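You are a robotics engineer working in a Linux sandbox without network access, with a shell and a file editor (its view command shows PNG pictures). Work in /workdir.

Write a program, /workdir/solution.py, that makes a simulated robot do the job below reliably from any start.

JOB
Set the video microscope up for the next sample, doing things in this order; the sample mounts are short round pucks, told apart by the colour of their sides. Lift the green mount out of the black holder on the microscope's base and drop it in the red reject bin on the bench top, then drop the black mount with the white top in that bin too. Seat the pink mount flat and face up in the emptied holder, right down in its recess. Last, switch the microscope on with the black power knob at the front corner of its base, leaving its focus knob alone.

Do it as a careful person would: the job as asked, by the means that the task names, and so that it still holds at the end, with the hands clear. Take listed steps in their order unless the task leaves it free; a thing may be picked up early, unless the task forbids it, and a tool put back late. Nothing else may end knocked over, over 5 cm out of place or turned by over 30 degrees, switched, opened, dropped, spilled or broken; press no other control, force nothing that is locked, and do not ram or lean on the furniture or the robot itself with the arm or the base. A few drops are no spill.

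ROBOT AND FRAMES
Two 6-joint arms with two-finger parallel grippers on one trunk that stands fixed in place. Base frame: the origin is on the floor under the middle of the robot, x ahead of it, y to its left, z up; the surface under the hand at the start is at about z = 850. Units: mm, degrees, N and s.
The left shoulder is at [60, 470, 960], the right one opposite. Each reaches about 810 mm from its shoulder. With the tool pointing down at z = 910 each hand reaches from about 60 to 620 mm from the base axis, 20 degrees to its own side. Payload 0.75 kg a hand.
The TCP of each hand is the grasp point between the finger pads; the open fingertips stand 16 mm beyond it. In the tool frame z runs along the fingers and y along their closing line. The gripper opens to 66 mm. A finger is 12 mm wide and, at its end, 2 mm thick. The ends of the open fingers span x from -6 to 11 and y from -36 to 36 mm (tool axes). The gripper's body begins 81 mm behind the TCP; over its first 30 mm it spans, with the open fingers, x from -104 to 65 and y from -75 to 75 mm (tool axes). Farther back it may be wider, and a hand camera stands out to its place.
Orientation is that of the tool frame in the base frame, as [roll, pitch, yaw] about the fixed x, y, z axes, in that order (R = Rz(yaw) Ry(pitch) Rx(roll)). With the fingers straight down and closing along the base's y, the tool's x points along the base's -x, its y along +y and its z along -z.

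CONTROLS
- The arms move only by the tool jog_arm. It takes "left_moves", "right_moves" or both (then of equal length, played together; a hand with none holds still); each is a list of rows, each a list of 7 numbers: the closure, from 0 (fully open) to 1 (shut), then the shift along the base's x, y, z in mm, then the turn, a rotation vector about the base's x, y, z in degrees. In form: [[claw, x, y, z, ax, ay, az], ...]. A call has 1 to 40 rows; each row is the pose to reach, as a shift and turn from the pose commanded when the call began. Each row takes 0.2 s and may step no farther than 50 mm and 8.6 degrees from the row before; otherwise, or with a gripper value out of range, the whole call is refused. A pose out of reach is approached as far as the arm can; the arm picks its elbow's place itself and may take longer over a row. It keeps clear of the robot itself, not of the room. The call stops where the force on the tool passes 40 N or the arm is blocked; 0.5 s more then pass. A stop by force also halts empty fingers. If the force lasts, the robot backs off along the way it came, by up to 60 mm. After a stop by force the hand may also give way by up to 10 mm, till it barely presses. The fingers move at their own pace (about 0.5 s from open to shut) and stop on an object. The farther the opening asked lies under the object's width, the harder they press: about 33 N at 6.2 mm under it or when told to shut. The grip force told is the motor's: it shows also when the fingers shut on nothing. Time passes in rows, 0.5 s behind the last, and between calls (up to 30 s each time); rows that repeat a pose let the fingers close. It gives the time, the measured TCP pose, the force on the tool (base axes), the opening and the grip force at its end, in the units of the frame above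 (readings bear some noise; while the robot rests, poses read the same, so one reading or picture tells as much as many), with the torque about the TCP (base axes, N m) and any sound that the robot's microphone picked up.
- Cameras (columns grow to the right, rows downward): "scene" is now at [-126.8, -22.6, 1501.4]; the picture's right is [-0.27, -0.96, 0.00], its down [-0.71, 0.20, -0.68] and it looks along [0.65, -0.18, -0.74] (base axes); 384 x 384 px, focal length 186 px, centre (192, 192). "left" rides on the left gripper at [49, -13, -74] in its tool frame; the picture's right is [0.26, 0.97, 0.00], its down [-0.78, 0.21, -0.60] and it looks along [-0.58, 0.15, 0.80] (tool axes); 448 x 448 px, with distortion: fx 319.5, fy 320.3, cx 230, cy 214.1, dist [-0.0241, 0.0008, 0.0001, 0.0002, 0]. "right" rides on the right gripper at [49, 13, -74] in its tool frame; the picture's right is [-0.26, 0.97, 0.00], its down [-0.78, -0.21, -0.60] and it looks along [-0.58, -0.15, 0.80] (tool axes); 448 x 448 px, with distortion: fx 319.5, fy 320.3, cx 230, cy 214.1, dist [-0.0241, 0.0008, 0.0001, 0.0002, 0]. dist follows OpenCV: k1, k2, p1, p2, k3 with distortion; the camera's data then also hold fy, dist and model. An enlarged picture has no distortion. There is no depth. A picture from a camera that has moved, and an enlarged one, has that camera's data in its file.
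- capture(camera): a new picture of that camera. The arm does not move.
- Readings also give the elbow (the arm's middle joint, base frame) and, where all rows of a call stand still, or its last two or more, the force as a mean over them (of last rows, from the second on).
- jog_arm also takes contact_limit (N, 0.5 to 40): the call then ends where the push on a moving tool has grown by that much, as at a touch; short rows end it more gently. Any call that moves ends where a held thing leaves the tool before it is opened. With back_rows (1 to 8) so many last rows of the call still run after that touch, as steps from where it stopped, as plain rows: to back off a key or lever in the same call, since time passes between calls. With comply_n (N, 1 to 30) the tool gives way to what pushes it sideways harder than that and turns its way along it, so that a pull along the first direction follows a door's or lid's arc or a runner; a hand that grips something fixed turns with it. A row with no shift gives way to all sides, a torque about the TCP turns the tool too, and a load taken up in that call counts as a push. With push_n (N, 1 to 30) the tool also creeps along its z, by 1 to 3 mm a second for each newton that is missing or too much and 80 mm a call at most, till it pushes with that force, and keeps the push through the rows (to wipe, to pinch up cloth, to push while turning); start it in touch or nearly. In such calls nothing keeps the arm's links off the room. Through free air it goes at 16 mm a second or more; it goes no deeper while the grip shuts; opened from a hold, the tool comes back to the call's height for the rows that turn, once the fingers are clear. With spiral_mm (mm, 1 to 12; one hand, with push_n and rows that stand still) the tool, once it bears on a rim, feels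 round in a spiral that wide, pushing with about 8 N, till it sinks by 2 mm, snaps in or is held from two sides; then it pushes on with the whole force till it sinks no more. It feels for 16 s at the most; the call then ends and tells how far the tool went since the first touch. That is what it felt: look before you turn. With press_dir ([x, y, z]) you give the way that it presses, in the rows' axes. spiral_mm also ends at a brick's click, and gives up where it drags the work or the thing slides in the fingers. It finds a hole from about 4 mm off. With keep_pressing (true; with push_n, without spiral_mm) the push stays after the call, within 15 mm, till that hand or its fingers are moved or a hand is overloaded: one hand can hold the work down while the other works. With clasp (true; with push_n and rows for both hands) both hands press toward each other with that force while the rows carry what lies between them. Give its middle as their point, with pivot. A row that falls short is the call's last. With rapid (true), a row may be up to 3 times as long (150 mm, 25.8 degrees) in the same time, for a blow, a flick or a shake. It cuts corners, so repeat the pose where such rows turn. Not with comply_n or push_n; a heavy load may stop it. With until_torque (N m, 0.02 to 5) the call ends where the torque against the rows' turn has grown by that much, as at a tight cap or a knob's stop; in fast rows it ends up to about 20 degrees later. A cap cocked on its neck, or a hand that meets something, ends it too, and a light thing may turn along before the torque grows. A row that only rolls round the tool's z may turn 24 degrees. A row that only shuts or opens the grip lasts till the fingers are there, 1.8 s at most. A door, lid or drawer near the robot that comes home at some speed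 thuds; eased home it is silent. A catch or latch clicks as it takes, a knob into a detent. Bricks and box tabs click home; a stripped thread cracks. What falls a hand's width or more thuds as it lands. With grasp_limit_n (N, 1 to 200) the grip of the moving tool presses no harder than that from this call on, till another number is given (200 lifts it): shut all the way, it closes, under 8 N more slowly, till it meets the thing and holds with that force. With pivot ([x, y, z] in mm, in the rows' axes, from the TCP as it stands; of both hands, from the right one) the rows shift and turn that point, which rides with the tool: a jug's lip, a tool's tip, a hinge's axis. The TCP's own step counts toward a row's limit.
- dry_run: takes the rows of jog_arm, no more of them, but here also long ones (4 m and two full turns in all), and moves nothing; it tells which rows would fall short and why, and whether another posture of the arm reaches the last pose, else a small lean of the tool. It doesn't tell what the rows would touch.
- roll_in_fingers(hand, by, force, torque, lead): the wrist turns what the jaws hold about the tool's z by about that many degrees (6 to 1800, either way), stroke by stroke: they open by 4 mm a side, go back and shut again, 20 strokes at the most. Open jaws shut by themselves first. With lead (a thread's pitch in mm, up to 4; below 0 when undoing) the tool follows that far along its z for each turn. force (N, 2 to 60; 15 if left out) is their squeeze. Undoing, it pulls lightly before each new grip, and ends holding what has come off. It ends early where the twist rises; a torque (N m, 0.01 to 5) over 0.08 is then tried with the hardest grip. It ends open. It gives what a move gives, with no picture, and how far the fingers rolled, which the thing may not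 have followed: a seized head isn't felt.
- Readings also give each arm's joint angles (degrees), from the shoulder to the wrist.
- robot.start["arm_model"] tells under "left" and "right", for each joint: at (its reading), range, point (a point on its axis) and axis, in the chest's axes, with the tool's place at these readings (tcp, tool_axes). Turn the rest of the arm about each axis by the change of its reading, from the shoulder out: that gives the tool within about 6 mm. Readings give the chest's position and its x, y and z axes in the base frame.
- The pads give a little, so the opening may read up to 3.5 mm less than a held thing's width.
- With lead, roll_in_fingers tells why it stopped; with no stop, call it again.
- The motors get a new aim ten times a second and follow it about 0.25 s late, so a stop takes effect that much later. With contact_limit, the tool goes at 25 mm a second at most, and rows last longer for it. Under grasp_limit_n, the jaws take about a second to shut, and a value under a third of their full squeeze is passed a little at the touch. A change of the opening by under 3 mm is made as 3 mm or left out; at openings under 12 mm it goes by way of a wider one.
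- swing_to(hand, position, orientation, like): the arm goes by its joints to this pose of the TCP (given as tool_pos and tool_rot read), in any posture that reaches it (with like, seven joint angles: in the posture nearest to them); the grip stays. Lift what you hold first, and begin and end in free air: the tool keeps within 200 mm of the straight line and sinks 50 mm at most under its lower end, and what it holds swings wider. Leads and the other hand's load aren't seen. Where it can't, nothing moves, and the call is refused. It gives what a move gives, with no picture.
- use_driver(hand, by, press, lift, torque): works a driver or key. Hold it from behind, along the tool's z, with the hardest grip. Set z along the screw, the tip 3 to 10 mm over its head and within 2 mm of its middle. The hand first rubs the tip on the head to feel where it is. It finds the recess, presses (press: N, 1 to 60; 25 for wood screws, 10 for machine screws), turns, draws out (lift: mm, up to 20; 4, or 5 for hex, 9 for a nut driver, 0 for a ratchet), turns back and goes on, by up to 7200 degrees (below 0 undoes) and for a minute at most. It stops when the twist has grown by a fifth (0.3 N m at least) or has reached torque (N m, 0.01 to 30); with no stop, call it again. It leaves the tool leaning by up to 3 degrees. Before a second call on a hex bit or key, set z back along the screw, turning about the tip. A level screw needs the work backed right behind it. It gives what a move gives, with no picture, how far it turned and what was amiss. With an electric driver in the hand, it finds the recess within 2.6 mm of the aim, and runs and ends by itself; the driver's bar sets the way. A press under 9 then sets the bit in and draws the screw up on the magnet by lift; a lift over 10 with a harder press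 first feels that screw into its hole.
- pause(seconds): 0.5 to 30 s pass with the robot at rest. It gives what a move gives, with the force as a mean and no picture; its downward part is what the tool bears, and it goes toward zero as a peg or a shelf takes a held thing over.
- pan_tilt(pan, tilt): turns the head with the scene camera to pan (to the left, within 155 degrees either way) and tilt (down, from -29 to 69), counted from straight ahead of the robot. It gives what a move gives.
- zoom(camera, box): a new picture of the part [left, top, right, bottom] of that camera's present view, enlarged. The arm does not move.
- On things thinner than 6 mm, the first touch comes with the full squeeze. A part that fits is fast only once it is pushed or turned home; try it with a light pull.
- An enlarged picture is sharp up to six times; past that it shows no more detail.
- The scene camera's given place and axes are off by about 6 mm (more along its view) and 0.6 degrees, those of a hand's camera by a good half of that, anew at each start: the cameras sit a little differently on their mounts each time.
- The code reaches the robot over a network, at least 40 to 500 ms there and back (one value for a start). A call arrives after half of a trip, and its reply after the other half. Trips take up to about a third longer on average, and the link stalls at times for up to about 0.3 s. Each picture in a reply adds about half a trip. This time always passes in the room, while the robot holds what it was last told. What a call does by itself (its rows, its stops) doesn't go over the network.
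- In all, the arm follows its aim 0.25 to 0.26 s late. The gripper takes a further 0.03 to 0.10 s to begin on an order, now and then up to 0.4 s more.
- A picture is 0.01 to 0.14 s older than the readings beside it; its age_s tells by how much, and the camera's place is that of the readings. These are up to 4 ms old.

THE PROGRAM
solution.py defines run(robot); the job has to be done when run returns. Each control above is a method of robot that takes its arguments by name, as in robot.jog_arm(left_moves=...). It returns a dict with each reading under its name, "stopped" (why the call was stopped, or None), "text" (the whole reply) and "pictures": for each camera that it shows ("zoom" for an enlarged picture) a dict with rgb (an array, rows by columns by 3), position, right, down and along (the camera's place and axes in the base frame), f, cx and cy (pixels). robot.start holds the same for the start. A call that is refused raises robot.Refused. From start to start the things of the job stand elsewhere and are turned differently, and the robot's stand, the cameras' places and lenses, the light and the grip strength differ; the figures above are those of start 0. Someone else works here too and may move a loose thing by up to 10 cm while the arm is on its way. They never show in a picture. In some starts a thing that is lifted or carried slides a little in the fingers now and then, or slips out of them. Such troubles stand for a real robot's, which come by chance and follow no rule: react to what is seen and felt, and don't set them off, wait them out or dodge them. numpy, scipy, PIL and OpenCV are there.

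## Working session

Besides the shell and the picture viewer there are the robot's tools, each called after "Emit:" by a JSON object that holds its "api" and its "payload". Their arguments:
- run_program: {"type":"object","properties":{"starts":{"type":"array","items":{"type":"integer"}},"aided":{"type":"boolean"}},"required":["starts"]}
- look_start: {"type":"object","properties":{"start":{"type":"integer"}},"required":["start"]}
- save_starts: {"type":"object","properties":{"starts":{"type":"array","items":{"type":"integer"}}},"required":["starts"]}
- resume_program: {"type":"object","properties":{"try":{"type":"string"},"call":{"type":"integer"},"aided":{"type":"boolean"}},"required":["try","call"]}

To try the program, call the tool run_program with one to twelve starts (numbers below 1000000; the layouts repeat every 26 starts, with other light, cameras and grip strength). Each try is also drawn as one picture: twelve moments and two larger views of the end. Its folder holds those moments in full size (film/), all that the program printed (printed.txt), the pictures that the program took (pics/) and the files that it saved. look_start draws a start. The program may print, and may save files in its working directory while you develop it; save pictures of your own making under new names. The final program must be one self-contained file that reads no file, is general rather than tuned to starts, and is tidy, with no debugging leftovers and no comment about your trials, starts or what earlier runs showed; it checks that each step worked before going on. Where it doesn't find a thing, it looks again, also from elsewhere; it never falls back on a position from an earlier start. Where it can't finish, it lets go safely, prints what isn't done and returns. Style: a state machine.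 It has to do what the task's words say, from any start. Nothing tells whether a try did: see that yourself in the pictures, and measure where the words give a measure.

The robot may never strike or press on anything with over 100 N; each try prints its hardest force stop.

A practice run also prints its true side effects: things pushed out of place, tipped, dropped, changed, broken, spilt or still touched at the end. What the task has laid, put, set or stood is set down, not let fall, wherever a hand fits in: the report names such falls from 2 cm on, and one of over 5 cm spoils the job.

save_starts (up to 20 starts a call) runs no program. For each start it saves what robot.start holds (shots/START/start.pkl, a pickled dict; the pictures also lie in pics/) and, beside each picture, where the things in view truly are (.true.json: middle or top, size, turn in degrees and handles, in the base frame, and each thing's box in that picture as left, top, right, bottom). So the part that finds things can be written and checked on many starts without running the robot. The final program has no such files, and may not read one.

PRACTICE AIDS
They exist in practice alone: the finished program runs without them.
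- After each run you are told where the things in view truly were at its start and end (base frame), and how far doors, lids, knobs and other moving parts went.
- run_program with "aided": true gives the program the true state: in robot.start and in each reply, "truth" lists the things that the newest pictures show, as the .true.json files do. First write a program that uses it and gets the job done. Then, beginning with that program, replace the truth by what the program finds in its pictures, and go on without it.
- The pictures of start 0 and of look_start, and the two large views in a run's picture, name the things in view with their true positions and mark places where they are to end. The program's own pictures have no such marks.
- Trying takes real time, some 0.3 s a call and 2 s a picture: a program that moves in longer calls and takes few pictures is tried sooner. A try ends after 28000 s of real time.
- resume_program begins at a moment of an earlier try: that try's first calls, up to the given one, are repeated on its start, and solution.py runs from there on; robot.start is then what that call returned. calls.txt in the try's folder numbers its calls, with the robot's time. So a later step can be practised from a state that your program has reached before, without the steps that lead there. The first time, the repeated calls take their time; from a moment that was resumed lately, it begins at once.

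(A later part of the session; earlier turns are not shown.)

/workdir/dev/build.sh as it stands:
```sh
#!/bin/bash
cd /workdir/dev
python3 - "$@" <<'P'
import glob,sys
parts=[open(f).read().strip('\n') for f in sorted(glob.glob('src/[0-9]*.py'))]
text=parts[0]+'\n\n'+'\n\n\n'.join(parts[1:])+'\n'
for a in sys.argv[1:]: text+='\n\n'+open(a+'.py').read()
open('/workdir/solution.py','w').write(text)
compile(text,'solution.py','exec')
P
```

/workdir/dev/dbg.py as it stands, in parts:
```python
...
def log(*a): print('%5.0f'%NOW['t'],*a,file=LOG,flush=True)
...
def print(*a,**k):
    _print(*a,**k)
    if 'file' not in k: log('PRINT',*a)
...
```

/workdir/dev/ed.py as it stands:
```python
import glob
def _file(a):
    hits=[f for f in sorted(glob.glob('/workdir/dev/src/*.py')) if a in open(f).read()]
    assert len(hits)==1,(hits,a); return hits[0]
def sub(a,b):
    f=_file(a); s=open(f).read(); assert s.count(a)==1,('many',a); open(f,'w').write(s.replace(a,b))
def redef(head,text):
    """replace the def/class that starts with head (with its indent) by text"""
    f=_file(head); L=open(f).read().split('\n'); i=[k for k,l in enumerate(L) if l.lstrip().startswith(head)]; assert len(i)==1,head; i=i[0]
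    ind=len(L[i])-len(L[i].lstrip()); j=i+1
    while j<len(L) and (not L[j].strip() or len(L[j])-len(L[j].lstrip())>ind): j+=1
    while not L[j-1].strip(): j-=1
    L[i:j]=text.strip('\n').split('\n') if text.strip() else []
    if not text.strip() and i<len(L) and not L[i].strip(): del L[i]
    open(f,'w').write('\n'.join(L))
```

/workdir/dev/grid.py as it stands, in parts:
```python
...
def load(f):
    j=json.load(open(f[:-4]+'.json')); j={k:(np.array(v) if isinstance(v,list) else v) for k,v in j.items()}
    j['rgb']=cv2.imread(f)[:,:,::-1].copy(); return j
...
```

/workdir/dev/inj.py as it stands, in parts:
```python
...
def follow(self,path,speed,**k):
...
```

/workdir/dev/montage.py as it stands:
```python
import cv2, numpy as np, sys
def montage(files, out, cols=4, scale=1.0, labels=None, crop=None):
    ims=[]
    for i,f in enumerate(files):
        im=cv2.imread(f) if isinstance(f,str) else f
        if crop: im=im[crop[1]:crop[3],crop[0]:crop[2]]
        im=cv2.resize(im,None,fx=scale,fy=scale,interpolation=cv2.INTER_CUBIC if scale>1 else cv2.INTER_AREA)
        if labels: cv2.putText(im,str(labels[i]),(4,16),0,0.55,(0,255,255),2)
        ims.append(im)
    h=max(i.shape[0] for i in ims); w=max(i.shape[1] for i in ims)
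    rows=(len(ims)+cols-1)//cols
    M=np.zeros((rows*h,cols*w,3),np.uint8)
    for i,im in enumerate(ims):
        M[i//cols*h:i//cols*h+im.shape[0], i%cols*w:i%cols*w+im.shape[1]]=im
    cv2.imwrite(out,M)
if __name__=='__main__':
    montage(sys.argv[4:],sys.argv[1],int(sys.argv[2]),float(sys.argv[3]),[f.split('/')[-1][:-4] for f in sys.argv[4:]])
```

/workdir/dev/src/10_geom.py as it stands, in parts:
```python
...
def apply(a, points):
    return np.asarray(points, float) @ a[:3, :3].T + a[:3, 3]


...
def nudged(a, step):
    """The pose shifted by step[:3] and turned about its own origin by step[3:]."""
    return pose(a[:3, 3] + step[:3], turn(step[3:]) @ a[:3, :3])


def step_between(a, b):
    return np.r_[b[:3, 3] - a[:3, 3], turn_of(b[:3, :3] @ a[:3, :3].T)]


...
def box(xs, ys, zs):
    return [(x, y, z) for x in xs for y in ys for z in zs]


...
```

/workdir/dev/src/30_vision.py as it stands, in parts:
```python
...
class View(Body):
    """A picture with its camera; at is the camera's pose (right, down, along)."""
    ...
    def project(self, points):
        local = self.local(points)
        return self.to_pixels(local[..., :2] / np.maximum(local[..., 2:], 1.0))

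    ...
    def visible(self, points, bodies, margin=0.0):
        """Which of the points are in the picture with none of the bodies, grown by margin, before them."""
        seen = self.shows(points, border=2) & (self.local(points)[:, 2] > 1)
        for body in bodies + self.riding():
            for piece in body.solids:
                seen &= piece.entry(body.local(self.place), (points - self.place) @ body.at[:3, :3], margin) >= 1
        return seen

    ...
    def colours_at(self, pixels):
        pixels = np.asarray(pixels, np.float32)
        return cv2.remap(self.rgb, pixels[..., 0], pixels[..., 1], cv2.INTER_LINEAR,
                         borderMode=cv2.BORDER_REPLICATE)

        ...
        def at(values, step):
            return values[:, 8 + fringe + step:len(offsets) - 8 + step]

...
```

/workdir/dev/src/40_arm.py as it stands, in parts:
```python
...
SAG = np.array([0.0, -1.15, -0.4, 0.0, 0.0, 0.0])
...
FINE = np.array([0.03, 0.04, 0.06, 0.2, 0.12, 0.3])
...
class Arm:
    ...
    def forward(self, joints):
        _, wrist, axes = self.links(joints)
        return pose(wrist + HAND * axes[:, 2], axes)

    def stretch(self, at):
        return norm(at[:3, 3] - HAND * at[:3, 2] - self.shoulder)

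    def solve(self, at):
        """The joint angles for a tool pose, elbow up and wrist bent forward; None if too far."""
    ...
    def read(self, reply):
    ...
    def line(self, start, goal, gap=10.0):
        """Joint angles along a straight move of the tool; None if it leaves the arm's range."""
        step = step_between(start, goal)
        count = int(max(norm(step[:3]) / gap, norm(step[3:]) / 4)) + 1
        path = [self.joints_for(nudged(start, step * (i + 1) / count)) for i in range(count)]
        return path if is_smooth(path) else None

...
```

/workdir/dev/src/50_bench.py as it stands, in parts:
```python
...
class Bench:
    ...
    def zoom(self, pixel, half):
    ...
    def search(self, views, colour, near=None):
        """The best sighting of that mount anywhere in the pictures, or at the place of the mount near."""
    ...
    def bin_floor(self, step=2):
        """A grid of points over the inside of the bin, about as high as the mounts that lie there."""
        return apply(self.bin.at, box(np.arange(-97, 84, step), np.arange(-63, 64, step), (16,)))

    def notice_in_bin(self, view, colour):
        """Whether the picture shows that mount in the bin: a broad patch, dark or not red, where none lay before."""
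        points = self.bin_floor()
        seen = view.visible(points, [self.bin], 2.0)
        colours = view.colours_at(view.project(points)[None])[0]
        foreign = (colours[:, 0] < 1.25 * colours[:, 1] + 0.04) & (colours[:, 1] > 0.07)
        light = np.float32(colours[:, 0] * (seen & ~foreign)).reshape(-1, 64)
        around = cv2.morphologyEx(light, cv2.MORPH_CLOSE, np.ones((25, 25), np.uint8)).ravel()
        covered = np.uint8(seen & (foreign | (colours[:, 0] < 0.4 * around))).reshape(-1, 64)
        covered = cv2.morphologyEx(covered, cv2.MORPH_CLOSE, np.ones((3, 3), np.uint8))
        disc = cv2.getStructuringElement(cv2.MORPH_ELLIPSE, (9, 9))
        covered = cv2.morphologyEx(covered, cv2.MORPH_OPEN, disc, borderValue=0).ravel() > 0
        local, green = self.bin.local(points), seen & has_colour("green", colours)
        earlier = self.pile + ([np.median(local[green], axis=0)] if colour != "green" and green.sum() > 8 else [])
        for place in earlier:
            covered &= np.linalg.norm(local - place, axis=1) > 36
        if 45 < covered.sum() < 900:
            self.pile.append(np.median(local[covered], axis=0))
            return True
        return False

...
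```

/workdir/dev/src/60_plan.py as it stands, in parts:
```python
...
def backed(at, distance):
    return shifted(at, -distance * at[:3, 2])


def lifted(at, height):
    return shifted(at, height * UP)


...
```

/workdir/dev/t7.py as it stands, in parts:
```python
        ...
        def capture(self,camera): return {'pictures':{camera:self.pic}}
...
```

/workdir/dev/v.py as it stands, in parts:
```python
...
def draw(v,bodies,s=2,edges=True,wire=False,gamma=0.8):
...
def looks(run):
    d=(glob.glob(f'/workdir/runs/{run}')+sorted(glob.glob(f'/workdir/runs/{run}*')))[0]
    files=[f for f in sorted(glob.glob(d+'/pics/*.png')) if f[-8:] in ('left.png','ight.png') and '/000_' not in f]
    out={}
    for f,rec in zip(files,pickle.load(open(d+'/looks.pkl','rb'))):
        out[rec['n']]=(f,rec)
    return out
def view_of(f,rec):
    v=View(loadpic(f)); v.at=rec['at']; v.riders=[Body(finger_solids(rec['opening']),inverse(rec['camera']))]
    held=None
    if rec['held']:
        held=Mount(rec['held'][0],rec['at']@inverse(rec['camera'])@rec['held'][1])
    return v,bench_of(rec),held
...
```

```bash
cd /workdir/dev; cat t23.py; ls ../runs/022_start107/pics | head -80 | tr '\n' ' '; sed 's/dq \[[^]]*\]//' ../runs/022_start104/log.txt | cut -c1-150 | grep -B14 -A22 "no clear way"
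```

```text
exec(open('/workdir/dev/v.py').read())
ims=[]; lab=[]
for a in sys.argv[1:]:
    run,ns=a.split(':'); L=looks(run)
    for n in ns.split(','):
        v,B,h=view_of(*L[int(n)]); ims.append(draw(v,[b for b in B.bodies() if b is not B.scope],.62,gamma=.7)); lab.append(run[-2:]+':'+n)
montage(ims,'m.png',4,labels=lab)
000_left.json 000_left.png 000_right.json 000_right.png 000_scene.json 000_scene.png 006_scene.json 006_scene.png 007_zoom.json 007_zoom.png 008_zoom.json 008_zoom.png 009_zoom.json 009_zoom.png 010_zoom.json 010_zoom.png 011_zoom.json 011_zoom.png 016_left.json 016_left.png 020_left.json 020_left.png 024_left.json 024_left.png 031_right.json 031_right.png 034_right.json 034_right.png 038_right.json 038_right.png 041_zoom.json 041_zoom.png 042_zoom.json 042_zoom.png 047_left.json 047_left.png 048_zoom.json 048_zoom.png 054_left.json 054_left.png 059_left.json 059_left.png 065_left.json 065_left.png 071_left.json 071_left.png 072_zoom.json 072_zoom.png 081_left.json 081_left.png 084_zoom.json 084_zoom.png 085_zoom.json 085_zoom.png 090_left.json 090_left.png 091_zoom.json 091_zoom.png 094_left.json 094_left.png 098_left.json 098_left.png 104_left.json 104_left.png 109_left.json 109_left.png 110_zoom.json 110_zoom.png 117_left.json 117_left.png 120_left.json 120_left.png 123_zoom.json 123_zoom.png 124_zoom.json 124_zoom.png 125_zoom.json 125_zoom.png 126_zoom.json 126_zoom.png   177    mount#104 pink pink [ 354.8 -194.3  862.9] z1.000
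  181   mv r 60mm -> [ 333.2 -173.3  887.3] az-47 t60 err [-1.2 -0.5 -2.2]  F [4, 15, -7] w57.7
  182   mv r 4mm -> [ 334.6 -173.   891.4] az-47 t60 err [ 0.2 -0.2  1.9]  F [0, -1, -9] w57.7
  183   look#108 r anch False corr [ 0.2  0.2  0.3  0.1 -0.1 -0. ] 
  183    mount#108 pink pink [ 355.1 -194.7  862.9] z1.000
  185   mv r 30mm -> [ 351.8 -191.4  874.7] az-47 t60 err [-0.7  0.6  0.2]  F [0, 4, 5] w57.7
  186   look#111 r anch False corr [ 0.  -0.2 -0.3 -0.1 -0.1  0. ] 
  186    mount#111 pink pink [ 355.3 -195.5  862.4] z1.000
  188   open r 0 -> 36.0
  189   mv r 15mm -> [ 352.8 -192.   888.8] az-47 t60 err [ 0.9 -0.1  0.9]  F [0, -1, -9] w36.0
  191   mv r 25mm -> [ 346.9 -186.3  912.7] az-47 t60 err [ 0.9 -0.7 -0.2]  F [2, 1, -9] w36.0
  191 == CARRY call 114 step 2 real 419
  192   look#116 r anch True corr [ 0.3  0.4  0.3  0.1 -0.   0.1] held 0.97 [ 7.3  0.  10.2] tilt 0.2 at [-232.2 -163.8   51.6]
  192 == SEAT call 116 step 2 real 423
  192 PRINT SEAT: no clear way for the right arm
  192 == RECOVER call 116 step 2 real 423
  195   open l 66.1 -> 66.1
  198   mv r 53mm -> [ 317.5 -153.   944.3] az-47 t60 err [-0.   0.9 -0. ]  F [-2, -16, 1] w36.0
  198 == CARRY call 120 step 2 real 437
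  199   look#122 r anch True corr [ 0.1  0.1  0.1  0.1  0.2 -0.1] held 0.96 [ 7.3 -0.  10.2] tilt 0.2 at [-262.2 -130.9   82.9]
  199 == SEAT call 122 step 2 real 440
  203   mv r 170mm -> [ 317.1 -152.3 1113.9] az-46 t59 err [-0.4  0.6 -0.4]  F [-1, 0, -8] w36.0
  214   mv r 252mm -> [ 565.  -108.3 1112.3] az76 t60 err [ 1.2 -0.8 -2. ]  F [-21, -9, -7] w36.0
  217   mv r 140mm -> [ 563.6 -107.4  972.5] az76 t60 err [-0.3  0.1 -2.1]  F [3, 0, 6] w36.0
  218   look#128 r anch True corr [-1.8  0.7 -3.  -0.4 -0.3  0.4] held 0.96 [ 7.4  0.1 10.2] tilt 0.4 at [-20.5 -75.  107.9]
  220   mv r 51mm -> [576.1 -61.3 950.3] az77 t60 err [ 0.7 -0.   3.1]  F [-18, -10, 0] w36.0
  222   mv r 5mm -> [574.5 -61.3 945.5] az76 t60 err [-0.9 -0.  -1.6]  F [20, 10, -3] w36.0
  223   look#132 r anch True corr [-0.5 -0.5  0.6  0.1  0.  -0.1] held 0.97 [ 7.2  0.3 10.5] tilt 0.6 at [ -8.7 -29.5  84.5]
  225   mv r 35mm -> [582.2 -32.3 929.9] az76 t60 err [-0.4  0.   0.3]  F [-18, -12, 2] w36.0
  226   look#135 r anch True corr [ 0.  -0.1  0.3  0.   0.   0. ] held 0.94 [ 6.1 -0.2 12.1] tilt 0.4 at [ 0.5  1.8 68.9]
  228   mv r 8mm -> [580.  -34.8 922.5] az77 t60 err [-1.8 -0.7 -2.8]  F [-8, -2, 3] w36.0
  229   look#138 r anch True corr [-0.3 -0.1 -1.1 -0.1  0.2 -0.1] held 0.94 [ 6.  -0.1 12.2] tilt 0.4 at [-2.2 -0.7 60. ]
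  230   mv r 11mm -> [583.6 -31.9 930.9] az76 t60 err [1.8 2.3 5.6]  F [-2, -3, -6] w36.0
  231   look#141 r anch True corr [ 0.2  0.1  0.3  0.1 -0.1  0. ] held 0.92 [ 6.  -0.2 12.3] tilt 0.5 at [ 2.2  2.5 69.9]
  233   mv r 6mm -> [582.2 -33.4 925.6] az76 t60 err [0.5 0.9 0.2]  F [21, 13, -5] w36.0
  234   look#144 r anch True corr [-0.1 -0.   0.   0.   0.  -0. ] held 0.95 [ 6.  -0.2 12.3] tilt 0.4 at [ 0.5  0.8 64.2]
  236   mv r 11mm -> [581.8 -34.9 915.2] az76 t60 err [ 0.1 -0.7  1.3]  F [3, 2, 7] w36.0
```

```bash
cd /workdir/dev; cat > t45.py <<'P'
# montage of the last bin-check picture and the seat check of each try
import sys,glob,re,cv2,numpy as np
rows=[]
for d in sorted(glob.glob(f'/workdir/runs/{sys.argv[1]}_*'),key=lambda d:int(d.split('start')[1])):
    txt=open(d+'/log.txt').read()
    ns=re.findall(r'inbin#(\d+)',txt)[-1:]+re.findall(r'seated#(\d+)',txt)[-1:]
    calls=open(d+'/calls.txt').read().split('\n')
    ims=[]
    for n in ns:
        k=sum(1 for l in calls[:] if 0)
        ims.append(n)
    rows.append((d,ims))
print(rows[0]); print(open(rows[0][0]+'/calls.txt').read()[:600])
P
python3 t45.py 022; sed -n 1,40p v.py
```

```text
('/workdir/runs/022_start100', ['159', '218'])
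1 4.2 s jog_arm
2 8.4 s jog_arm
3 9.8 s pan_tilt
4 10.9 s pause
5 11.0 s capture
6 11.2 s zoom
7 11.4 s zoom
8 12.1 s zoom
9 12.3 s zoom
10 12.5 s zoom
11 15.7 s jog_arm
12 19.7 s jog_arm
13 20.8 s pause
14 20.9 s capture
15 23.9 s jog_arm
16 25.0 s pause
17 25.2 s capture
18 29.0 s jog_arm
19 30.2 s pause
20 30.3 s capture
21 31.9 s jog_arm
22 36.8 s jog_arm
23 41.1 s jog_arm
24 42.3 s pause
25 42.4 s capture
26 45.3 s jog_arm
27 46.5 s pause
28 46.6 s capture
29 50.3 s jog_arm
30 51.4 s pause
31 51.5 s capture
32 56.6 s jog_arm
33 56.7 s zoom
34 57.0 s zoom
35 57.4 s zoom
36 62.8 s jog_arm
3
import sys, pickle, json, glob
sys.path.insert(0,'/workdir/dev')
for f in sorted(glob.glob('/workdir/dev/src/[1-9]*.py')): exec(compile(open(f).read(),f,'exec'))
from montage import montage
np.set_printoptions(precision=1,suppress=True,linewidth=200)
def loadpic(f):
    j=json.load(open(f[:-4]+'.json')); j={k:(np.array(v) if isinstance(v,list) else v) for k,v in j.items()}
    j['rgb']=cv2.imread(f)[:,:,::-1].copy(); return j
def draw(v,bodies,s=2,edges=True,wire=False,gamma=0.8):
    im=cv2.resize((np.clip(v.rgb[:,:,::-1]*.85,0,1)**gamma*255).astype(np.uint8),None,fx=s,fy=s,interpolation=cv2.INTER_CUBIC)
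    P=lambda u:tuple(np.round((np.clip(u,-3000,3000)+.5)*s-.5).astype(int).tolist())
    for b in bodies:
        for so in b.solids:
            pts,n=v.outline(b,so,[] if wire else bodies)
            if not len(pts): continue
            ok=np.zeros(len(pts),bool)
            if edges and so.colour:
                f,px=v.find_edges(pts,n,so,2); ok=f&(np.linalg.norm(px-v.project(pts),axis=1)<1.5)
            for u,o in zip(v.project(pts),ok): cv2.circle(im,P(u),1,(0,255,0) if o else ((0,0,255) if so.colour else (255,200,0)),-1)
    return im
def bench_of(rec):
    B=Bench(None,[]); B.scope=Body(microscope_solids(),rec['scope']); B.neighbours=Body(neighbour_solids(),B.scope.at)
    B.knob=Body(knob_solids(np.eye(4),'power'),rec['knob']); B.bin=None if rec['bin'] is None else Body(bin_solids(),rec['bin'])
    B.mounts={c:Mount(c,a) for c,a in rec['mounts'].items()}
    for m in B.mounts.values():
        if abs(m.place[2]-862.5)<.3 or abs(m.place[2]-903.5)<.3: m.at=shifted(m.at,(0,0,.5))
    return B
def looks(run):
    d=(glob.glob(f'/workdir/runs/{run}')+sorted(glob.glob(f'/workdir/runs/{run}*')))[0]
    files=[f for f in sorted(glob.glob(d+'/pics/*.png')) if f[-8:] in ('left.png','ight.png') and '/000_' not in f]
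    out={}
    for f,rec in zip(files,pickle.load(open(d+'/looks.pkl','rb'))):
        out[rec['n']]=(f,rec)
    return out
def view_of(f,rec):
    v=View(loadpic(f)); v.at=rec['at']; v.riders=[Body(finger_solids(rec['opening']),inverse(rec['camera']))]
    held=None
    if rec['held']:
        held=Mount(rec['held'][0],rec['at']@inverse(rec['camera'])@rec['held'][1])
    return v,bench_of(rec),held
```

```bash
cd /workdir/dev; cat > t45.py <<'P'
# montage of the last bin-check picture (cropped to the bin) and the seat check of each try
exec(open('/workdir/dev/v.py').read())
import re
ims=[];lab=[]
def crop(v,pts,size=200):
    px=v.project(pts); lo=np.clip(px.min(0),0,447); hi=np.clip(px.max(0),0,447); c=(lo+hi)/2; h=min(max((hi-lo).max()/2,40),224)
    c=np.clip(c,h,448-h); a=(c-h).astype(int); b=(c+h).astype(int)
    im=(np.clip(v.rgb[a[1]:b[1],a[0]:b[0],::-1]*.85,0,1)**.65*255).astype(np.uint8)
    return cv2.resize(im,(size,size),interpolation=cv2.INTER_AREA)
for d in sorted(glob.glob(f'/workdir/runs/{sys.argv[1]}_*'),key=lambda d:int(d.split('start')[1])):
    txt=open(d+'/log.txt').read(); L=looks(d.split('/')[-1])
    for n in re.findall(r'inbin#(\d+)',txt)[-1:]:
        v,B,h=view_of(*L[int(n)]); ims.append(crop(v,B.bin.corners)); lab.append(d.split('start')[1])
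    for n in re.findall(r'seated#(\d+)',txt)[-1:]:
        v,B,h=view_of(*L[int(n)]); ims.append(crop(v,apply(B.scope.at,box((-32,32),(-32,32),(35,70))))); lab.append('')
montage(ims,'m.png',6,labels=lab)
P
python3 t45.py 022
```

```text
(no output)
```

View /workdir/dev/m.png

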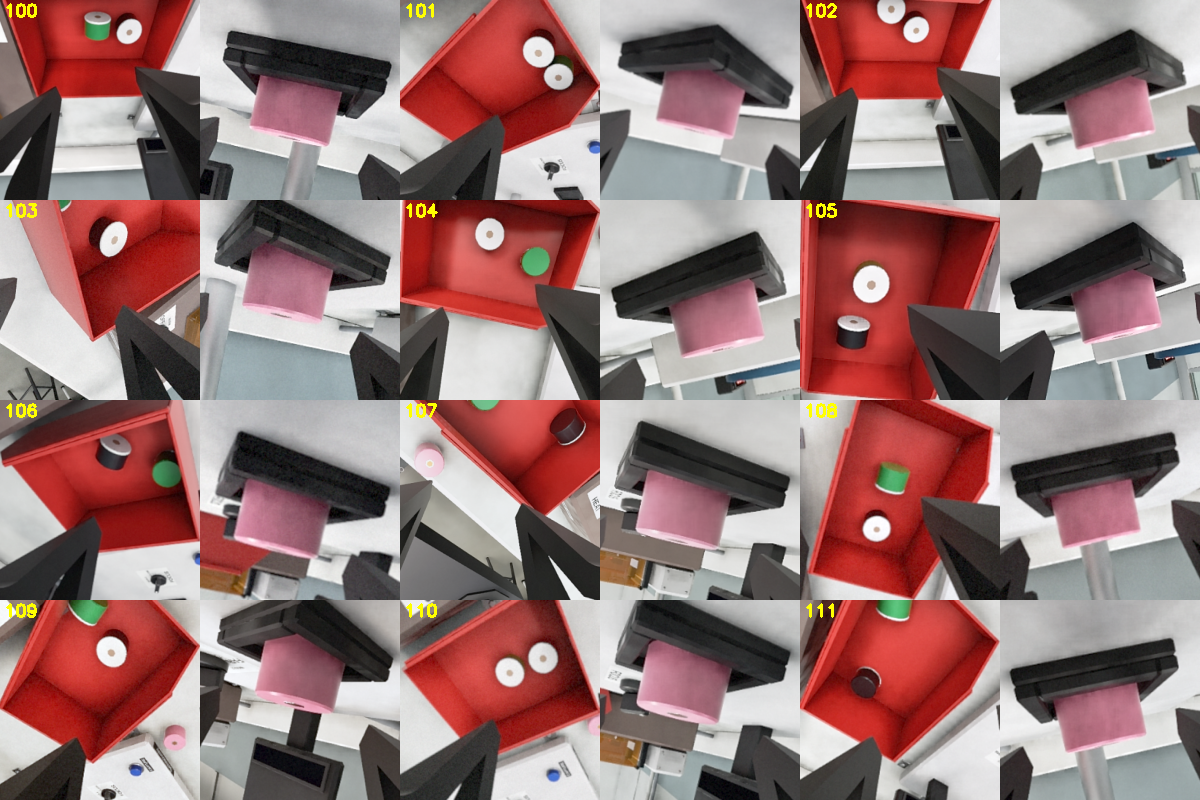

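```bash
cd /workdir/dev; cat > t46.py <<'P'
exec(open('/workdir/dev/v.py').read())
import re
ims=[];lab=[]
for a in sys.argv[1:]:
    run,ns=a.split(':'); L=looks(run)
    for n in ns.split(','):
        v,B,h=view_of(*L[int(n)])
        points=B.bin_floor(); seen=v.visible(points,[B.bin],2.0); colours=v.colours_at(v.project(points)[None])[0]
        foreign = (colours[:, 0] < 1.25 * colours[:, 1] + 0.04) & (colours[:, 1] > 0.07)
        light = np.float32(colours[:, 0] * (seen & ~foreign)).reshape(-1, 64)
        around = cv2.morphologyEx(light, cv2.MORPH_CLOSE, np.ones((25, 25), np.uint8)).ravel()
        ratio=colours[:,0]/np.maximum(around,1e-3)
        im=(np.clip(colours[:,::-1],0,1)**.6*255*np.where(seen,1,.5)[:,None]).astype(np.uint8).reshape(-1,64,3)
        r=np.zeros((len(points),3),np.uint8); r[seen]=40; r[seen&(ratio<.6)]=(255,0,0); r[seen&(ratio<.5)]=(0,255,0); r[seen&(ratio<.4)]=(0,255,255); r[seen&foreign]=255
        ims.append(cv2.resize(np.hstack([im,r.reshape(-1,64,3)]),None,fx=2.3,fy=2.3,interpolation=cv2.INTER_NEAREST)); lab.append(run[-3:]+':'+n)
        ims.append(cv2.resize(draw(v,[B.bin],.5),ims[-1].shape[1::-1])); lab.append('')
montage(ims,'m.png',4,labels=lab)
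P
python3 t46.py 022_start107:95,98 021_start81:95,98 022_start103:100
```

```text
(no output)
```

View /workdir/dev/m.png

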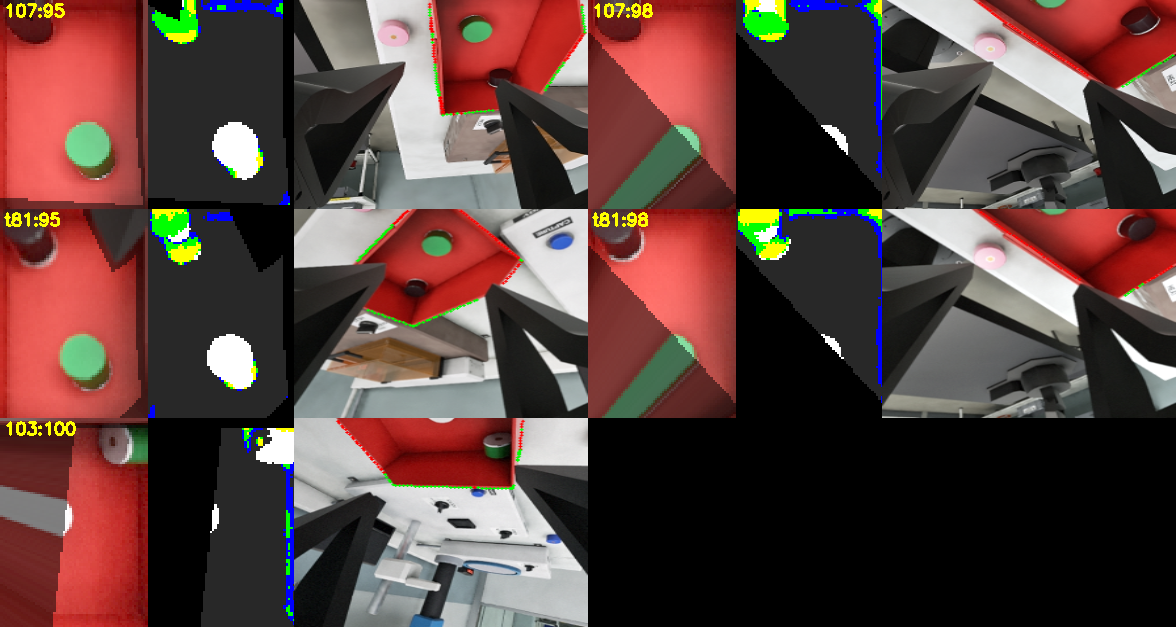

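```bash
cd /workdir/dev; cat > t47.py <<'P'
exec(open('/workdir/dev/v.py').read())
import re
def count(v,B,k):
    points=B.bin_floor(); seen=v.visible(points,[B.bin],2.0); colours=v.colours_at(v.project(points)[None])[0]
    foreign = (colours[:, 0] < 1.25 * colours[:, 1] + 0.04) & (colours[:, 1] > 0.07)
    light = np.float32(colours[:, 0] * (seen & ~foreign)).reshape(-1, 64)
    around = cv2.morphologyEx(light, cv2.MORPH_CLOSE, np.ones((25, 25), np.uint8)).ravel()
    out=[]
    for t in k:
        covered = np.uint8(seen & (foreign | (colours[:, 0] < t * around))).reshape(-1, 64)
        covered = cv2.morphologyEx(covered, cv2.MORPH_CLOSE, np.ones((3, 3), np.uint8))
        disc = cv2.getStructuringElement(cv2.MORPH_ELLIPSE, (9, 9))
        covered = cv2.morphologyEx(covered, cv2.MORPH_OPEN, disc, borderValue=0)
        n,lab,st,_=cv2.connectedComponentsWithStats(covered)
        out.append(sorted(st[1:,4].tolist(),reverse=True))
    return out
for run in sys.argv[1:]:
  for d in sorted(glob.glob(f'/workdir/runs/{run}_*')):
    txt=open(d+'/log.txt').read(); L=looks(d.split('/')[-1]); step=0
    for l in txt.split('\n'):
        if m:=re.search(r'== CHECK_BIN.*step (\d)',l): step=int(m[1])
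        if m:=re.search(r'inbin#(\d+) (\w)',l):
            v,B,h=view_of(*L[int(m[1])]); c=count(v,B,(.4,.5,.55,.6))
            if len({len(x) for x in c})>1 or len(c[0])!=step+1: print(d[-12:],m[1],m[2],'step',step,c)
P
python3 t47.py 017 018 019 020 021 022
```

```text
/017_start27 117 F step 1 [[324], [332], [337], [340]]
/017_start27 120 F step 1 [[241], [241], [241], [241]]
/017_start27 150 F step 1 [[322], [328], [335], [338]]
/017_start27 153 F step 1 [[267], [267], [267], [267]]
/017_start27 183 F step 1 [[321], [325], [333], [336]]
/017_start27 186 F step 1 [[224], [224], [224], [224]]
/017_start27 216 F step 1 [[318], [329], [332], [341]]
/017_start27 219 F step 1 [[240], [240], [240], [240]]
/017_start40 159 T step 1 [[651], [688], [716], [732]]
/018_start45 137 F step 1 [[389], [399], [404], [409]]
/018_start45 140 F step 1 [[], [], [], []]
/019_start26 66 F step 0 [[], [], [57], [102]]
/019_start26 110 T step 1 [[318], [318], [318], [318, 66]]
/019_start32 105 T step 0 [[339], [348], [348, 57], [353, 66]]
/019_start39 101 T step 1 [[737], [765], [773], [781]]
/019_start41 101 T step 1 [[758], [775], [788], [806]]
/019_start43 96 F step 1 [[432], [502], [517], [533]]
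/019_start43 99 T step 1 [[161], [190], [199], [218]]
/020_start52 65 T step 0 [[235], [239], [239], [239, 66]]
/020_start58 137 T step 1 [[342, 336], [363, 347], [377, 351], [403, 362, 83]]
/020_start63 161 F step 1 [[290], [304], [317], [331]]
/020_start63 164 F step 1 [[], [], [], []]
/020_start63 167 F step 1 [[], [], [], [66]]
/021_start78 63 F step 0 [[], [], [57], [66]]
/021_start78 66 T step 0 [[290], [313, 57], [326, 100], [338, 129]]
/021_start78 99 T step 1 [[355], [378], [398], [415, 66]]
/021_start81 95 F step 1 [[375], [383, 326], [388, 365], [394, 377]]
/021_start81 98 F step 1 [[], [329], [349], [358]]
/021_start84 102 T step 0 [[328], [344], [350, 57], [350, 66]]
/021_start84 134 T step 1 [[359, 336], [397, 347], [411, 353], [446, 357, 57]]
022_start100 159 T step 1 [[397, 366], [805], [818], [836]]
022_start101 96 T step 1 [[765], [787], [804], [812]]
022_start102 102 T step 1 [[638], [655], [667], [671]]
022_start103 100 F step 1 [[193], [198], [198], [199]]
022_start103 104 T step 1 [[490], [508], [526], [534]]
022_start104 65 T step 0 [[276], [278], [278], [283, 75]]
022_start104 96 T step 1 [[318, 317], [321, 317], [326, 324, 57], [338, 330, 90]]
022_start107 95 F step 1 [[377], [392, 163], [395, 173], [401, 177]]
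022_start107 98 F step 1 [[], [285], [287], [299]]
```

```bash
cd /workdir/dev; python3 - <<'P'
from ed import *
sub("colours[:, 0] < 0.4 * around","colours[:, 0] < 0.5 * around")
sub("if 45 < covered.sum() < 900:","if 100 < covered.sum() < 950:")
P
sed -n 186,192p ../runs/022_start109/calls.txt
cat > exp1.py <<'P'
def run(robot):
    st=dict(robot.start); st['pictures']=robot.capture(camera='left')['pictures']
    class R:
        start=st
        def __getattr__(s,n): return getattr(robot,n)
    arm=Arm(R(),'left'); P0=arm.at.copy(); print('stretch %.0f'%arm.stretch(P0),arm.joints.round(1))
    def ease(goal,n):
        path=arm.line(arm.at,goal); heading=np.sign(path[-1]-arm.joints)*(np.abs(path[-1]-arm.joints)>FINE)
        lead=np.where(heading!=0,0.9*heading*arm.slack,arm.lead)
        origin=arm.forward(arm.joints+arm.lead+SAG)
        step=step_between(origin,arm.forward(arm.joints+lead+SAG))
        rows=[[arm.claw,*map(float,step*(i+1)/n)] for i in range(n)]
        cmd=arm.joints+lead
        r=robot.jog_arm(left_moves=rows); arm.read(r); arm.lead=np.clip(cmd-arm.joints,-arm.slack,arm.slack)
        return r['stopped']
    for name,P in (('at holder',P0),('free air',nudged(P0,np.r_[0,0,0,0,0,0.])),):
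        if name=='free air':
            for g in (backed(P0,40),backed(P0,100)): arm.follow(arm.line(arm.at,g),8)
            j=arm.solve(P0).copy(); j[0]+=14; j[1]-=4
            P=arm.forward(j)
            for g in (lifted(backed(P0,100),80),lifted(backed(P,100),60),lifted(P,60)): arm.follow(arm.line(arm.at,g),14)
            P=lifted(P,50); print('free air at',P[:3,3].round(),'stretch %.0f'%arm.stretch(P))
        for variant in ('8','4','ease8'):
            out=[]
            for k in range(4):
                arm.follow(arm.line(arm.at,lifted(P,10)),6); arm.follow(arm.line(arm.at,P),3)
                e=ease(backed(P,35),4) if variant=='ease8' else None
                s=arm.follow(arm.line(arm.at,backed(P,35)),4 if variant=='4' else 8)
                out.append(('E' if e else '')+(s[8:17] if s else '-'))
            print(name,variant,out)
P
./build.sh exp1
```

```text
186 377.1 s capture
187 379.4 s jog_arm
188 380.9 s pause
189 381.3 s capture
190 384.5 s jog_arm
191 386.1 s jog_arm
192 387.6 s pause
```

```bash
cd /workdir/dev; sed -i 's/j\[0\]+=14/j[0]-=14/' exp1.py; ./build.sh exp1
```

```text
(no output)
```

Emit:
{"api": "resume_program", "payload": {"try": "022_start109", "call": 190}}

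```text
start 109: the program ran to its end; ended at 564 s after 86 calls; force stops 10, the hardest at 40 N; side effects: none; picture: runs/023_start109/film.png
truly, at the start (base frame, mm): rough mount middle [690.0, 180.0, 904.0], turned 0.0 degrees; micrograph bench reject bin top [539.0, -185.0, 853.0], turned -70.0 degrees; rough mount middle [467.0, 51.0, 863.0], turned 150.0 degrees; polished mount middle [502.0, -13.0, 863.0], turned 57.0 degrees; video microscope stage top [690.0, 180.0, 891.0], turned -90.0 degrees; video microscope power switch middle [590.0, 250.0, 896.0], turned to 0.0 degrees (shut 0.0, open 90.0); polished mount middle [480.0, 350.0, 863.0], turned 0.0 degrees; housing dryer heat dial middle [570.0, -315.0, 951.0], turned to 0.0 degrees (shut 0.0, open 120.0); video microscope capture button middle [590.0, 10.0, 892.0], slid to -0.0 (shut 0.0, open 5.0); housing dryer lid middle [690.0, -450.0, 991.0], turned to -0.0 degrees (shut 0.0, open 85.0); polisher speed dial middle [555.0, 505.0, 951.0], turned to 0.0 degrees (shut 0.0, open 120.0)
truly, at the end (base frame, mm): rough mount middle [504.0, -248.0, 872.0], turned -72.0 degrees; micrograph bench reject bin top [537.0, -185.0, 853.0], turned -70.0 degrees; rough mount middle [510.0, -191.0, 866.0], turned 144.0 degrees; polished mount middle [689.0, 181.0, 904.0], turned 10.0 degrees; video microscope stage top [690.0, 180.0, 891.0], turned -90.0 degrees; video microscope power switch middle [590.0, 250.0, 896.0], turned to -0.0 degrees (shut 0.0, open 90.0); polisher speed dial middle [555.0, 505.0, 951.0], turned to 0.0 degrees (shut 0.0, open 120.0); polisher wheel middle [720.0, 630.0, 949.0], turned to 0.0 degrees (shut 0.0, open 360.0); polished mount middle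 [480.0, 350.0, 863.0], turned 0.0 degrees; video microscope focus dial middle [690.0, 60.0, 896.0], turned to 0.0 degrees (shut 0.0, open 120.0); micrograph bench left drawer middle [551.0, 540.0, 741.0], slid to 0.0 (shut 0.0, open 340.0); housing dryer heat dial middle [570.0, -315.0, 951.0], turned to 0.0 degrees (shut 0.0, open 120.0)
truly, parts that move: video microscope power switch turns from 0 (shut) to 90 (open) degrees: 0 at the start, 0 to 0 on the way, -0 at the end; housing dryer heat dial turns from 0 (shut) to 120 (open) degrees: 0 at the start, 0 to 0 on the way, 0 at the end; video microscope capture button slides from 0 (shut) to 5 (open) mm: -0 at the start, -0 to -0 on the way, -0 at the end; housing dryer lid turns from 0 (shut) to 85 (open) degrees: -0 at the start, -0 to -0 on the way, -0 at the end; polisher speed dial turns from 0 (shut) to 120 (open) degrees: 0 at the start, 0 to 0 on the way, 0 at the end; video microscope focus dial turns from 0 (shut) to 120 (open) degrees: 0 at the start, 0 to 0 on the way, 0 at the end; micrograph bench left drawer slides from 0 (shut) to 340 (open) mm: 0 at the start, 0 to 0 on the way, 0 at the end; polisher wheel turns from 0 (shut) to 360 (open) degrees: 0 at the start, 0 to 0 on the way, 0 at the end
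stretch 543 [ 15.8  46.9  63.8  65.8  34.7 -82.3]
at holder 8 ['in row 4 ', 'in row 4 ', 'in row 4 ', 'in row 4 ']
at holder 4 ['in row 5 ', 'in row 4 ', '-', 'in row 5 ']
at holder ease8 ['in row 4 ', 'in row 4 ', 'in row 4 ', '-']
free air at [ 736.  345. 1011.] stretch 554
free air 8 ['-', '-', '-', '-']
free air 4 ['-', '-', '-', '-']
free air ease8 ['-', '-', '-', '-']
```

```bash
cd /workdir/dev; cat > exp1.py <<'P'
def run(robot):
    st=dict(robot.start); st['pictures']=robot.capture(camera='left')['pictures']
    class R:
        start=st
        last=None
        def __getattr__(s,n):
            def g(**k):
                R.last=getattr(robot,n)(**k); return R.last
            return g
    arm=Arm(R(),'left'); P0=arm.at.copy(); j0=arm.joints.copy()
    def cycle(P,name,n=3):
        for k in range(n):
            arm.follow(arm.line(arm.at,lifted(P,10)),6); arm.follow(arm.line(arm.at,P),3); a=arm.joints.copy(); pa=arm.at[:3,3]
            s=arm.follow(arm.line(arm.at,backed(P,35)),8)
            print(name,(s[8:17] if s else '-'),(arm.at[:3,3]-pa).round(),(arm.joints-a).round(1),np.round(R.last['left_contact_force']),R.last['left_torque'])
            if k==0 and name=='holder':
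                robot.capture(camera='left'); v=View(robot.capture(camera='scene')['pictures']['scene']); u=v.project(arm.at[:3,3]+(-40,50,50))
                robot.zoom(camera='scene',box=[float(u[0]-36),float(u[1]-36),float(u[0]+36),float(u[1]+36)])
    cycle(P0,'holder',2)
    for g in (backed(P0,40),backed(P0,100)): arm.follow(arm.line(arm.at,g),8)
    j=j0.copy(); j[0]-=9; P=arm.forward(j)
    for g in (lifted(backed(P0,100),40),lifted(backed(P,100),60),lifted(P,40)): arm.follow(arm.line(arm.at,g),14)
    cycle(P,'free',4)
P
./build.sh exp1
```

```text
(no output)
```

Emit:
{"api": "resume_program", "payload": {"try": "022_start109", "call": 190}}

```text
start 109: the program ran to its end; ended at 438 s after 27 calls; force stops 2, the hardest at 40 N; side effects: none; picture: runs/024_start109/film.png
truly, at the start (base frame, mm): rough mount middle [690.0, 180.0, 904.0], turned 0.0 degrees; micrograph bench reject bin top [539.0, -185.0, 853.0], turned -70.0 degrees; rough mount middle [467.0, 51.0, 863.0], turned 150.0 degrees; polished mount middle [502.0, -13.0, 863.0], turned 57.0 degrees; video microscope stage top [690.0, 180.0, 891.0], turned -90.0 degrees; video microscope power switch middle [590.0, 250.0, 896.0], turned to 0.0 degrees (shut 0.0, open 90.0); polished mount middle [480.0, 350.0, 863.0], turned 0.0 degrees; housing dryer heat dial middle [570.0, -315.0, 951.0], turned to 0.0 degrees (shut 0.0, open 120.0); video microscope capture button middle [590.0, 10.0, 892.0], slid to -0.0 (shut 0.0, open 5.0); housing dryer lid middle [690.0, -450.0, 991.0], turned to -0.0 degrees (shut 0.0, open 85.0); polisher speed dial middle [555.0, 505.0, 951.0], turned to 0.0 degrees (shut 0.0, open 120.0)
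truly, at the end (base frame, mm): rough mount middle [504.0, -248.0, 872.0], turned -72.0 degrees; micrograph bench reject bin top [537.0, -185.0, 853.0], turned -70.0 degrees; rough mount middle [510.0, -191.0, 866.0], turned 144.0 degrees; polished mount middle [689.0, 181.0, 904.0], turned 10.0 degrees; video microscope stage top [690.0, 180.0, 891.0], turned -90.0 degrees; video microscope power switch middle [590.0, 250.0, 896.0], turned to -0.0 degrees (shut 0.0, open 90.0); polished mount middle [480.0, 350.0, 863.0], turned 0.0 degrees; polisher speed dial middle [555.0, 505.0, 951.0], turned to 0.0 degrees (shut 0.0, open 120.0); video microscope focus dial middle [690.0, 60.0, 896.0], turned to 0.0 degrees (shut 0.0, open 120.0); polisher wheel middle [720.0, 630.0, 949.0], turned to 0.0 degrees (shut 0.0, open 360.0); micrograph bench left drawer middle [551.0, 540.0, 741.0], slid to 0.0 (shut 0.0, open 340.0); housing dryer heat dial middle [570.0, -315.0, 951.0], turned to 0.0 degrees (shut 0.0, open 120.0)
truly, parts that move: video microscope power switch turns from 0 (shut) to 90 (open) degrees: 0 at the start, 0 to 1.6 on the way, -0 at the end; housing dryer heat dial turns from 0 (shut) to 120 (open) degrees: 0 at the start, 0 to 0 on the way, 0 at the end; video microscope capture button slides from 0 (shut) to 5 (open) mm: -0 at the start, -0 to -0 on the way, -0 at the end; housing dryer lid turns from 0 (shut) to 85 (open) degrees: -0 at the start, -0 to -0 on the way, -0 at the end; polisher speed dial turns from 0 (shut) to 120 (open) degrees: 0 at the start, 0 to 0 on the way, 0 at the end; video microscope focus dial turns from 0 (shut) to 120 (open) degrees: 0 at the start, 0 to 0 on the way, 0 at the end; micrograph bench left drawer slides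 from 0 (shut) to 340 (open) mm: 0 at the start, 0 to 0 on the way, 0 at the end; polisher wheel turns from 0 (shut) to 360 (open) degrees: 0 at the start, 0 to 0 on the way, 0 at the end
holder in row 4  [-7.  9.  4.] [-0.8 -2.2  3.3  1.5  0.4 -3.1] [-18.   8.   1.] [-0.23, 0.05, -0.29]
holder in row 4  [-8.  8.  9.] [-0.7 -2.9  4.   2.6 -0.  -4.1] [-18.   7.   3.] [-0.02, 0.13, -0.26]
free - [-21.  20.  16.] [-1.9 -6.1  8.1  2.6  0.8 -4. ] [23. -4. -5.] [0.21, -0.1, 0.22]
free - [-21.  21.  22.] [-2.  -6.6  8.1  2.5  1.  -3.4] [24. -1. -5.] [-0.01, 0.12, -0.31]
free - [-20.  22.  16.] [-2.1 -6.1  8.3  3.1  0.5 -4.6] [23. -4. -5.] [0.2, -0.13, 0.23]
free - [-21.  20.  17.] [-1.9 -6.3  8.5  3.4  0.6 -5.1] [22. -2. -6.] [0.22, -0.17, 0.24]
```

```bash
cd /workdir/dev; ls ../runs/024_start109/pics | tail; python3 - <<'P'
import cv2,glob,numpy as np
fs=sorted(glob.glob('/workdir/runs/024_start109/pics/*.png'))
z=cv2.imread([f for f in fs if 'zoom' in f][-1]); l=cv2.imread([f for f in fs if 'left' in f][-1])
g=lambda im:(255*(cv2.resize(im,(600,600),interpolation=cv2.INTER_CUBIC)/255.)**.55).astype(np.uint8)
cv2.imwrite('m.png',np.hstack([g(z),g(l)]))
P
```

```text
229_left.json
229_left.png
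233_left.json
233_left.png
234_scene.json
234_scene.png
235_zoom.json
235_zoom.png
```

View /workdir/dev/m.png

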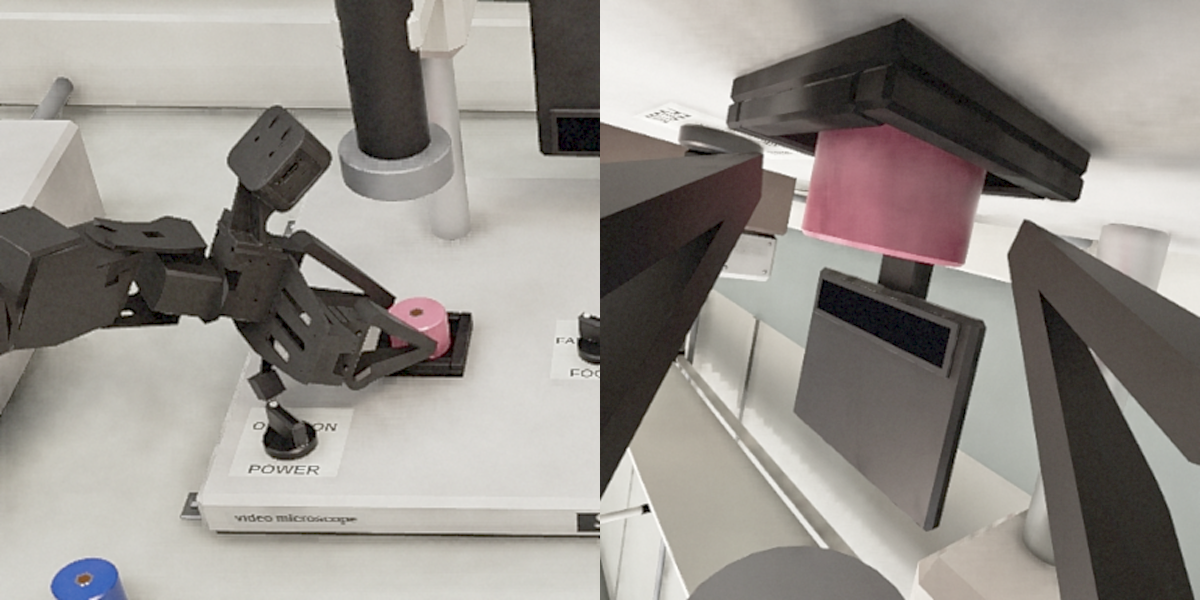

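```bash
cd /workdir/dev; cat t26.py | head -40; cat > t48.py <<'P'
exec(open('/workdir/dev/t26.py').read().split("if __name__")[0])
P
python3 - <<'P'
import json,glob
for f in sorted(glob.glob('/workdir/runs/024_start109/pics/23[345]*.json')): print(f[-14:],{k:v for k,v in json.load(open(f)).items() if k in('position','f','cx','cy')})
P
```

```text
# planner tests on the state of real runs (snaps)
exec(open('/workdir/dev/v.py').read())
import time
def restore(run,k):
    d=(glob.glob(f'/workdir/runs/{run}')+sorted(glob.glob(f'/workdir/runs/{run}*')))[0]; S=pickle.load(open(d+'/snaps.pkl','rb')); s=[x for x in S if x['state']==k][0] if isinstance(k,str) else S[k]
    class R: start=pickle.load(open(f'/workdir/shots/{int(d.split("start")[-1])%26}/start.pkl','rb'))
    arms=[Arm(R,h) for h in ('left','right')]
    for a,x in zip(arms,s['arms']):
        a.__dict__.update(x); a.held=x['held'] and Mount(*x['held'])
    b=s['bench']; B=bench_of(dict(scope=b['scope'][1],knob=b['knob'][1],bin=b['bin'] and b['bin'][1],mounts={c:m[1] for c,m in b['mounts'].items()})); B.arms=arms
    return B,arms,Planner(B,arms),s
if __name__=='__main__':
  for d in sorted(glob.glob('/workdir/runs/01[23]_*')):
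    run=d.split('/')[-1]; B,arms,P,s=restore(run,'CHECK_BIN'); un=B.bin_floor(12); N=len(un); out=run
    for _ in range(3):
        t=time.time(); o=cheapest(P.bin_viewpoint(a,un) for a in arms)
        un=un[~o.arm.posed_view(o.arm.first_view,o.at).visible(un,[B.bin],3.)]; out+=' | %s c%.0f left %d%% %.1fs'%(o.arm.side[0],o.cost,100*len(un)/N,time.time()-t)
        if len(un)<12: break
    o=cheapest(P.knob_turn(a) for a in arms)
    print(out,'| knob',o and '%s c%.1f gap%.0f tilt%.0f'%(o.arm.side[0],o.cost,o.gap,angle_between(o.at[:3,2],-UP)),o and [o.arm.joints_for(o.poses[k])[3:].round() for k in (0,-1)])
/233_left.json {'position': [614.8, 256.6, 912.7], 'f': 319.5, 'cx': 230.0, 'cy': 214.1}
234_scene.json {'position': [-121.5, 0.2, 1504.8], 'f': 179.4, 'cx': 192.0, 'cy': 192.0}
/235_zoom.json {'position': [-121.5, 0.2, 1504.8], 'f': 956.7, 'cx': 449.1, 'cy': 357.9}
```

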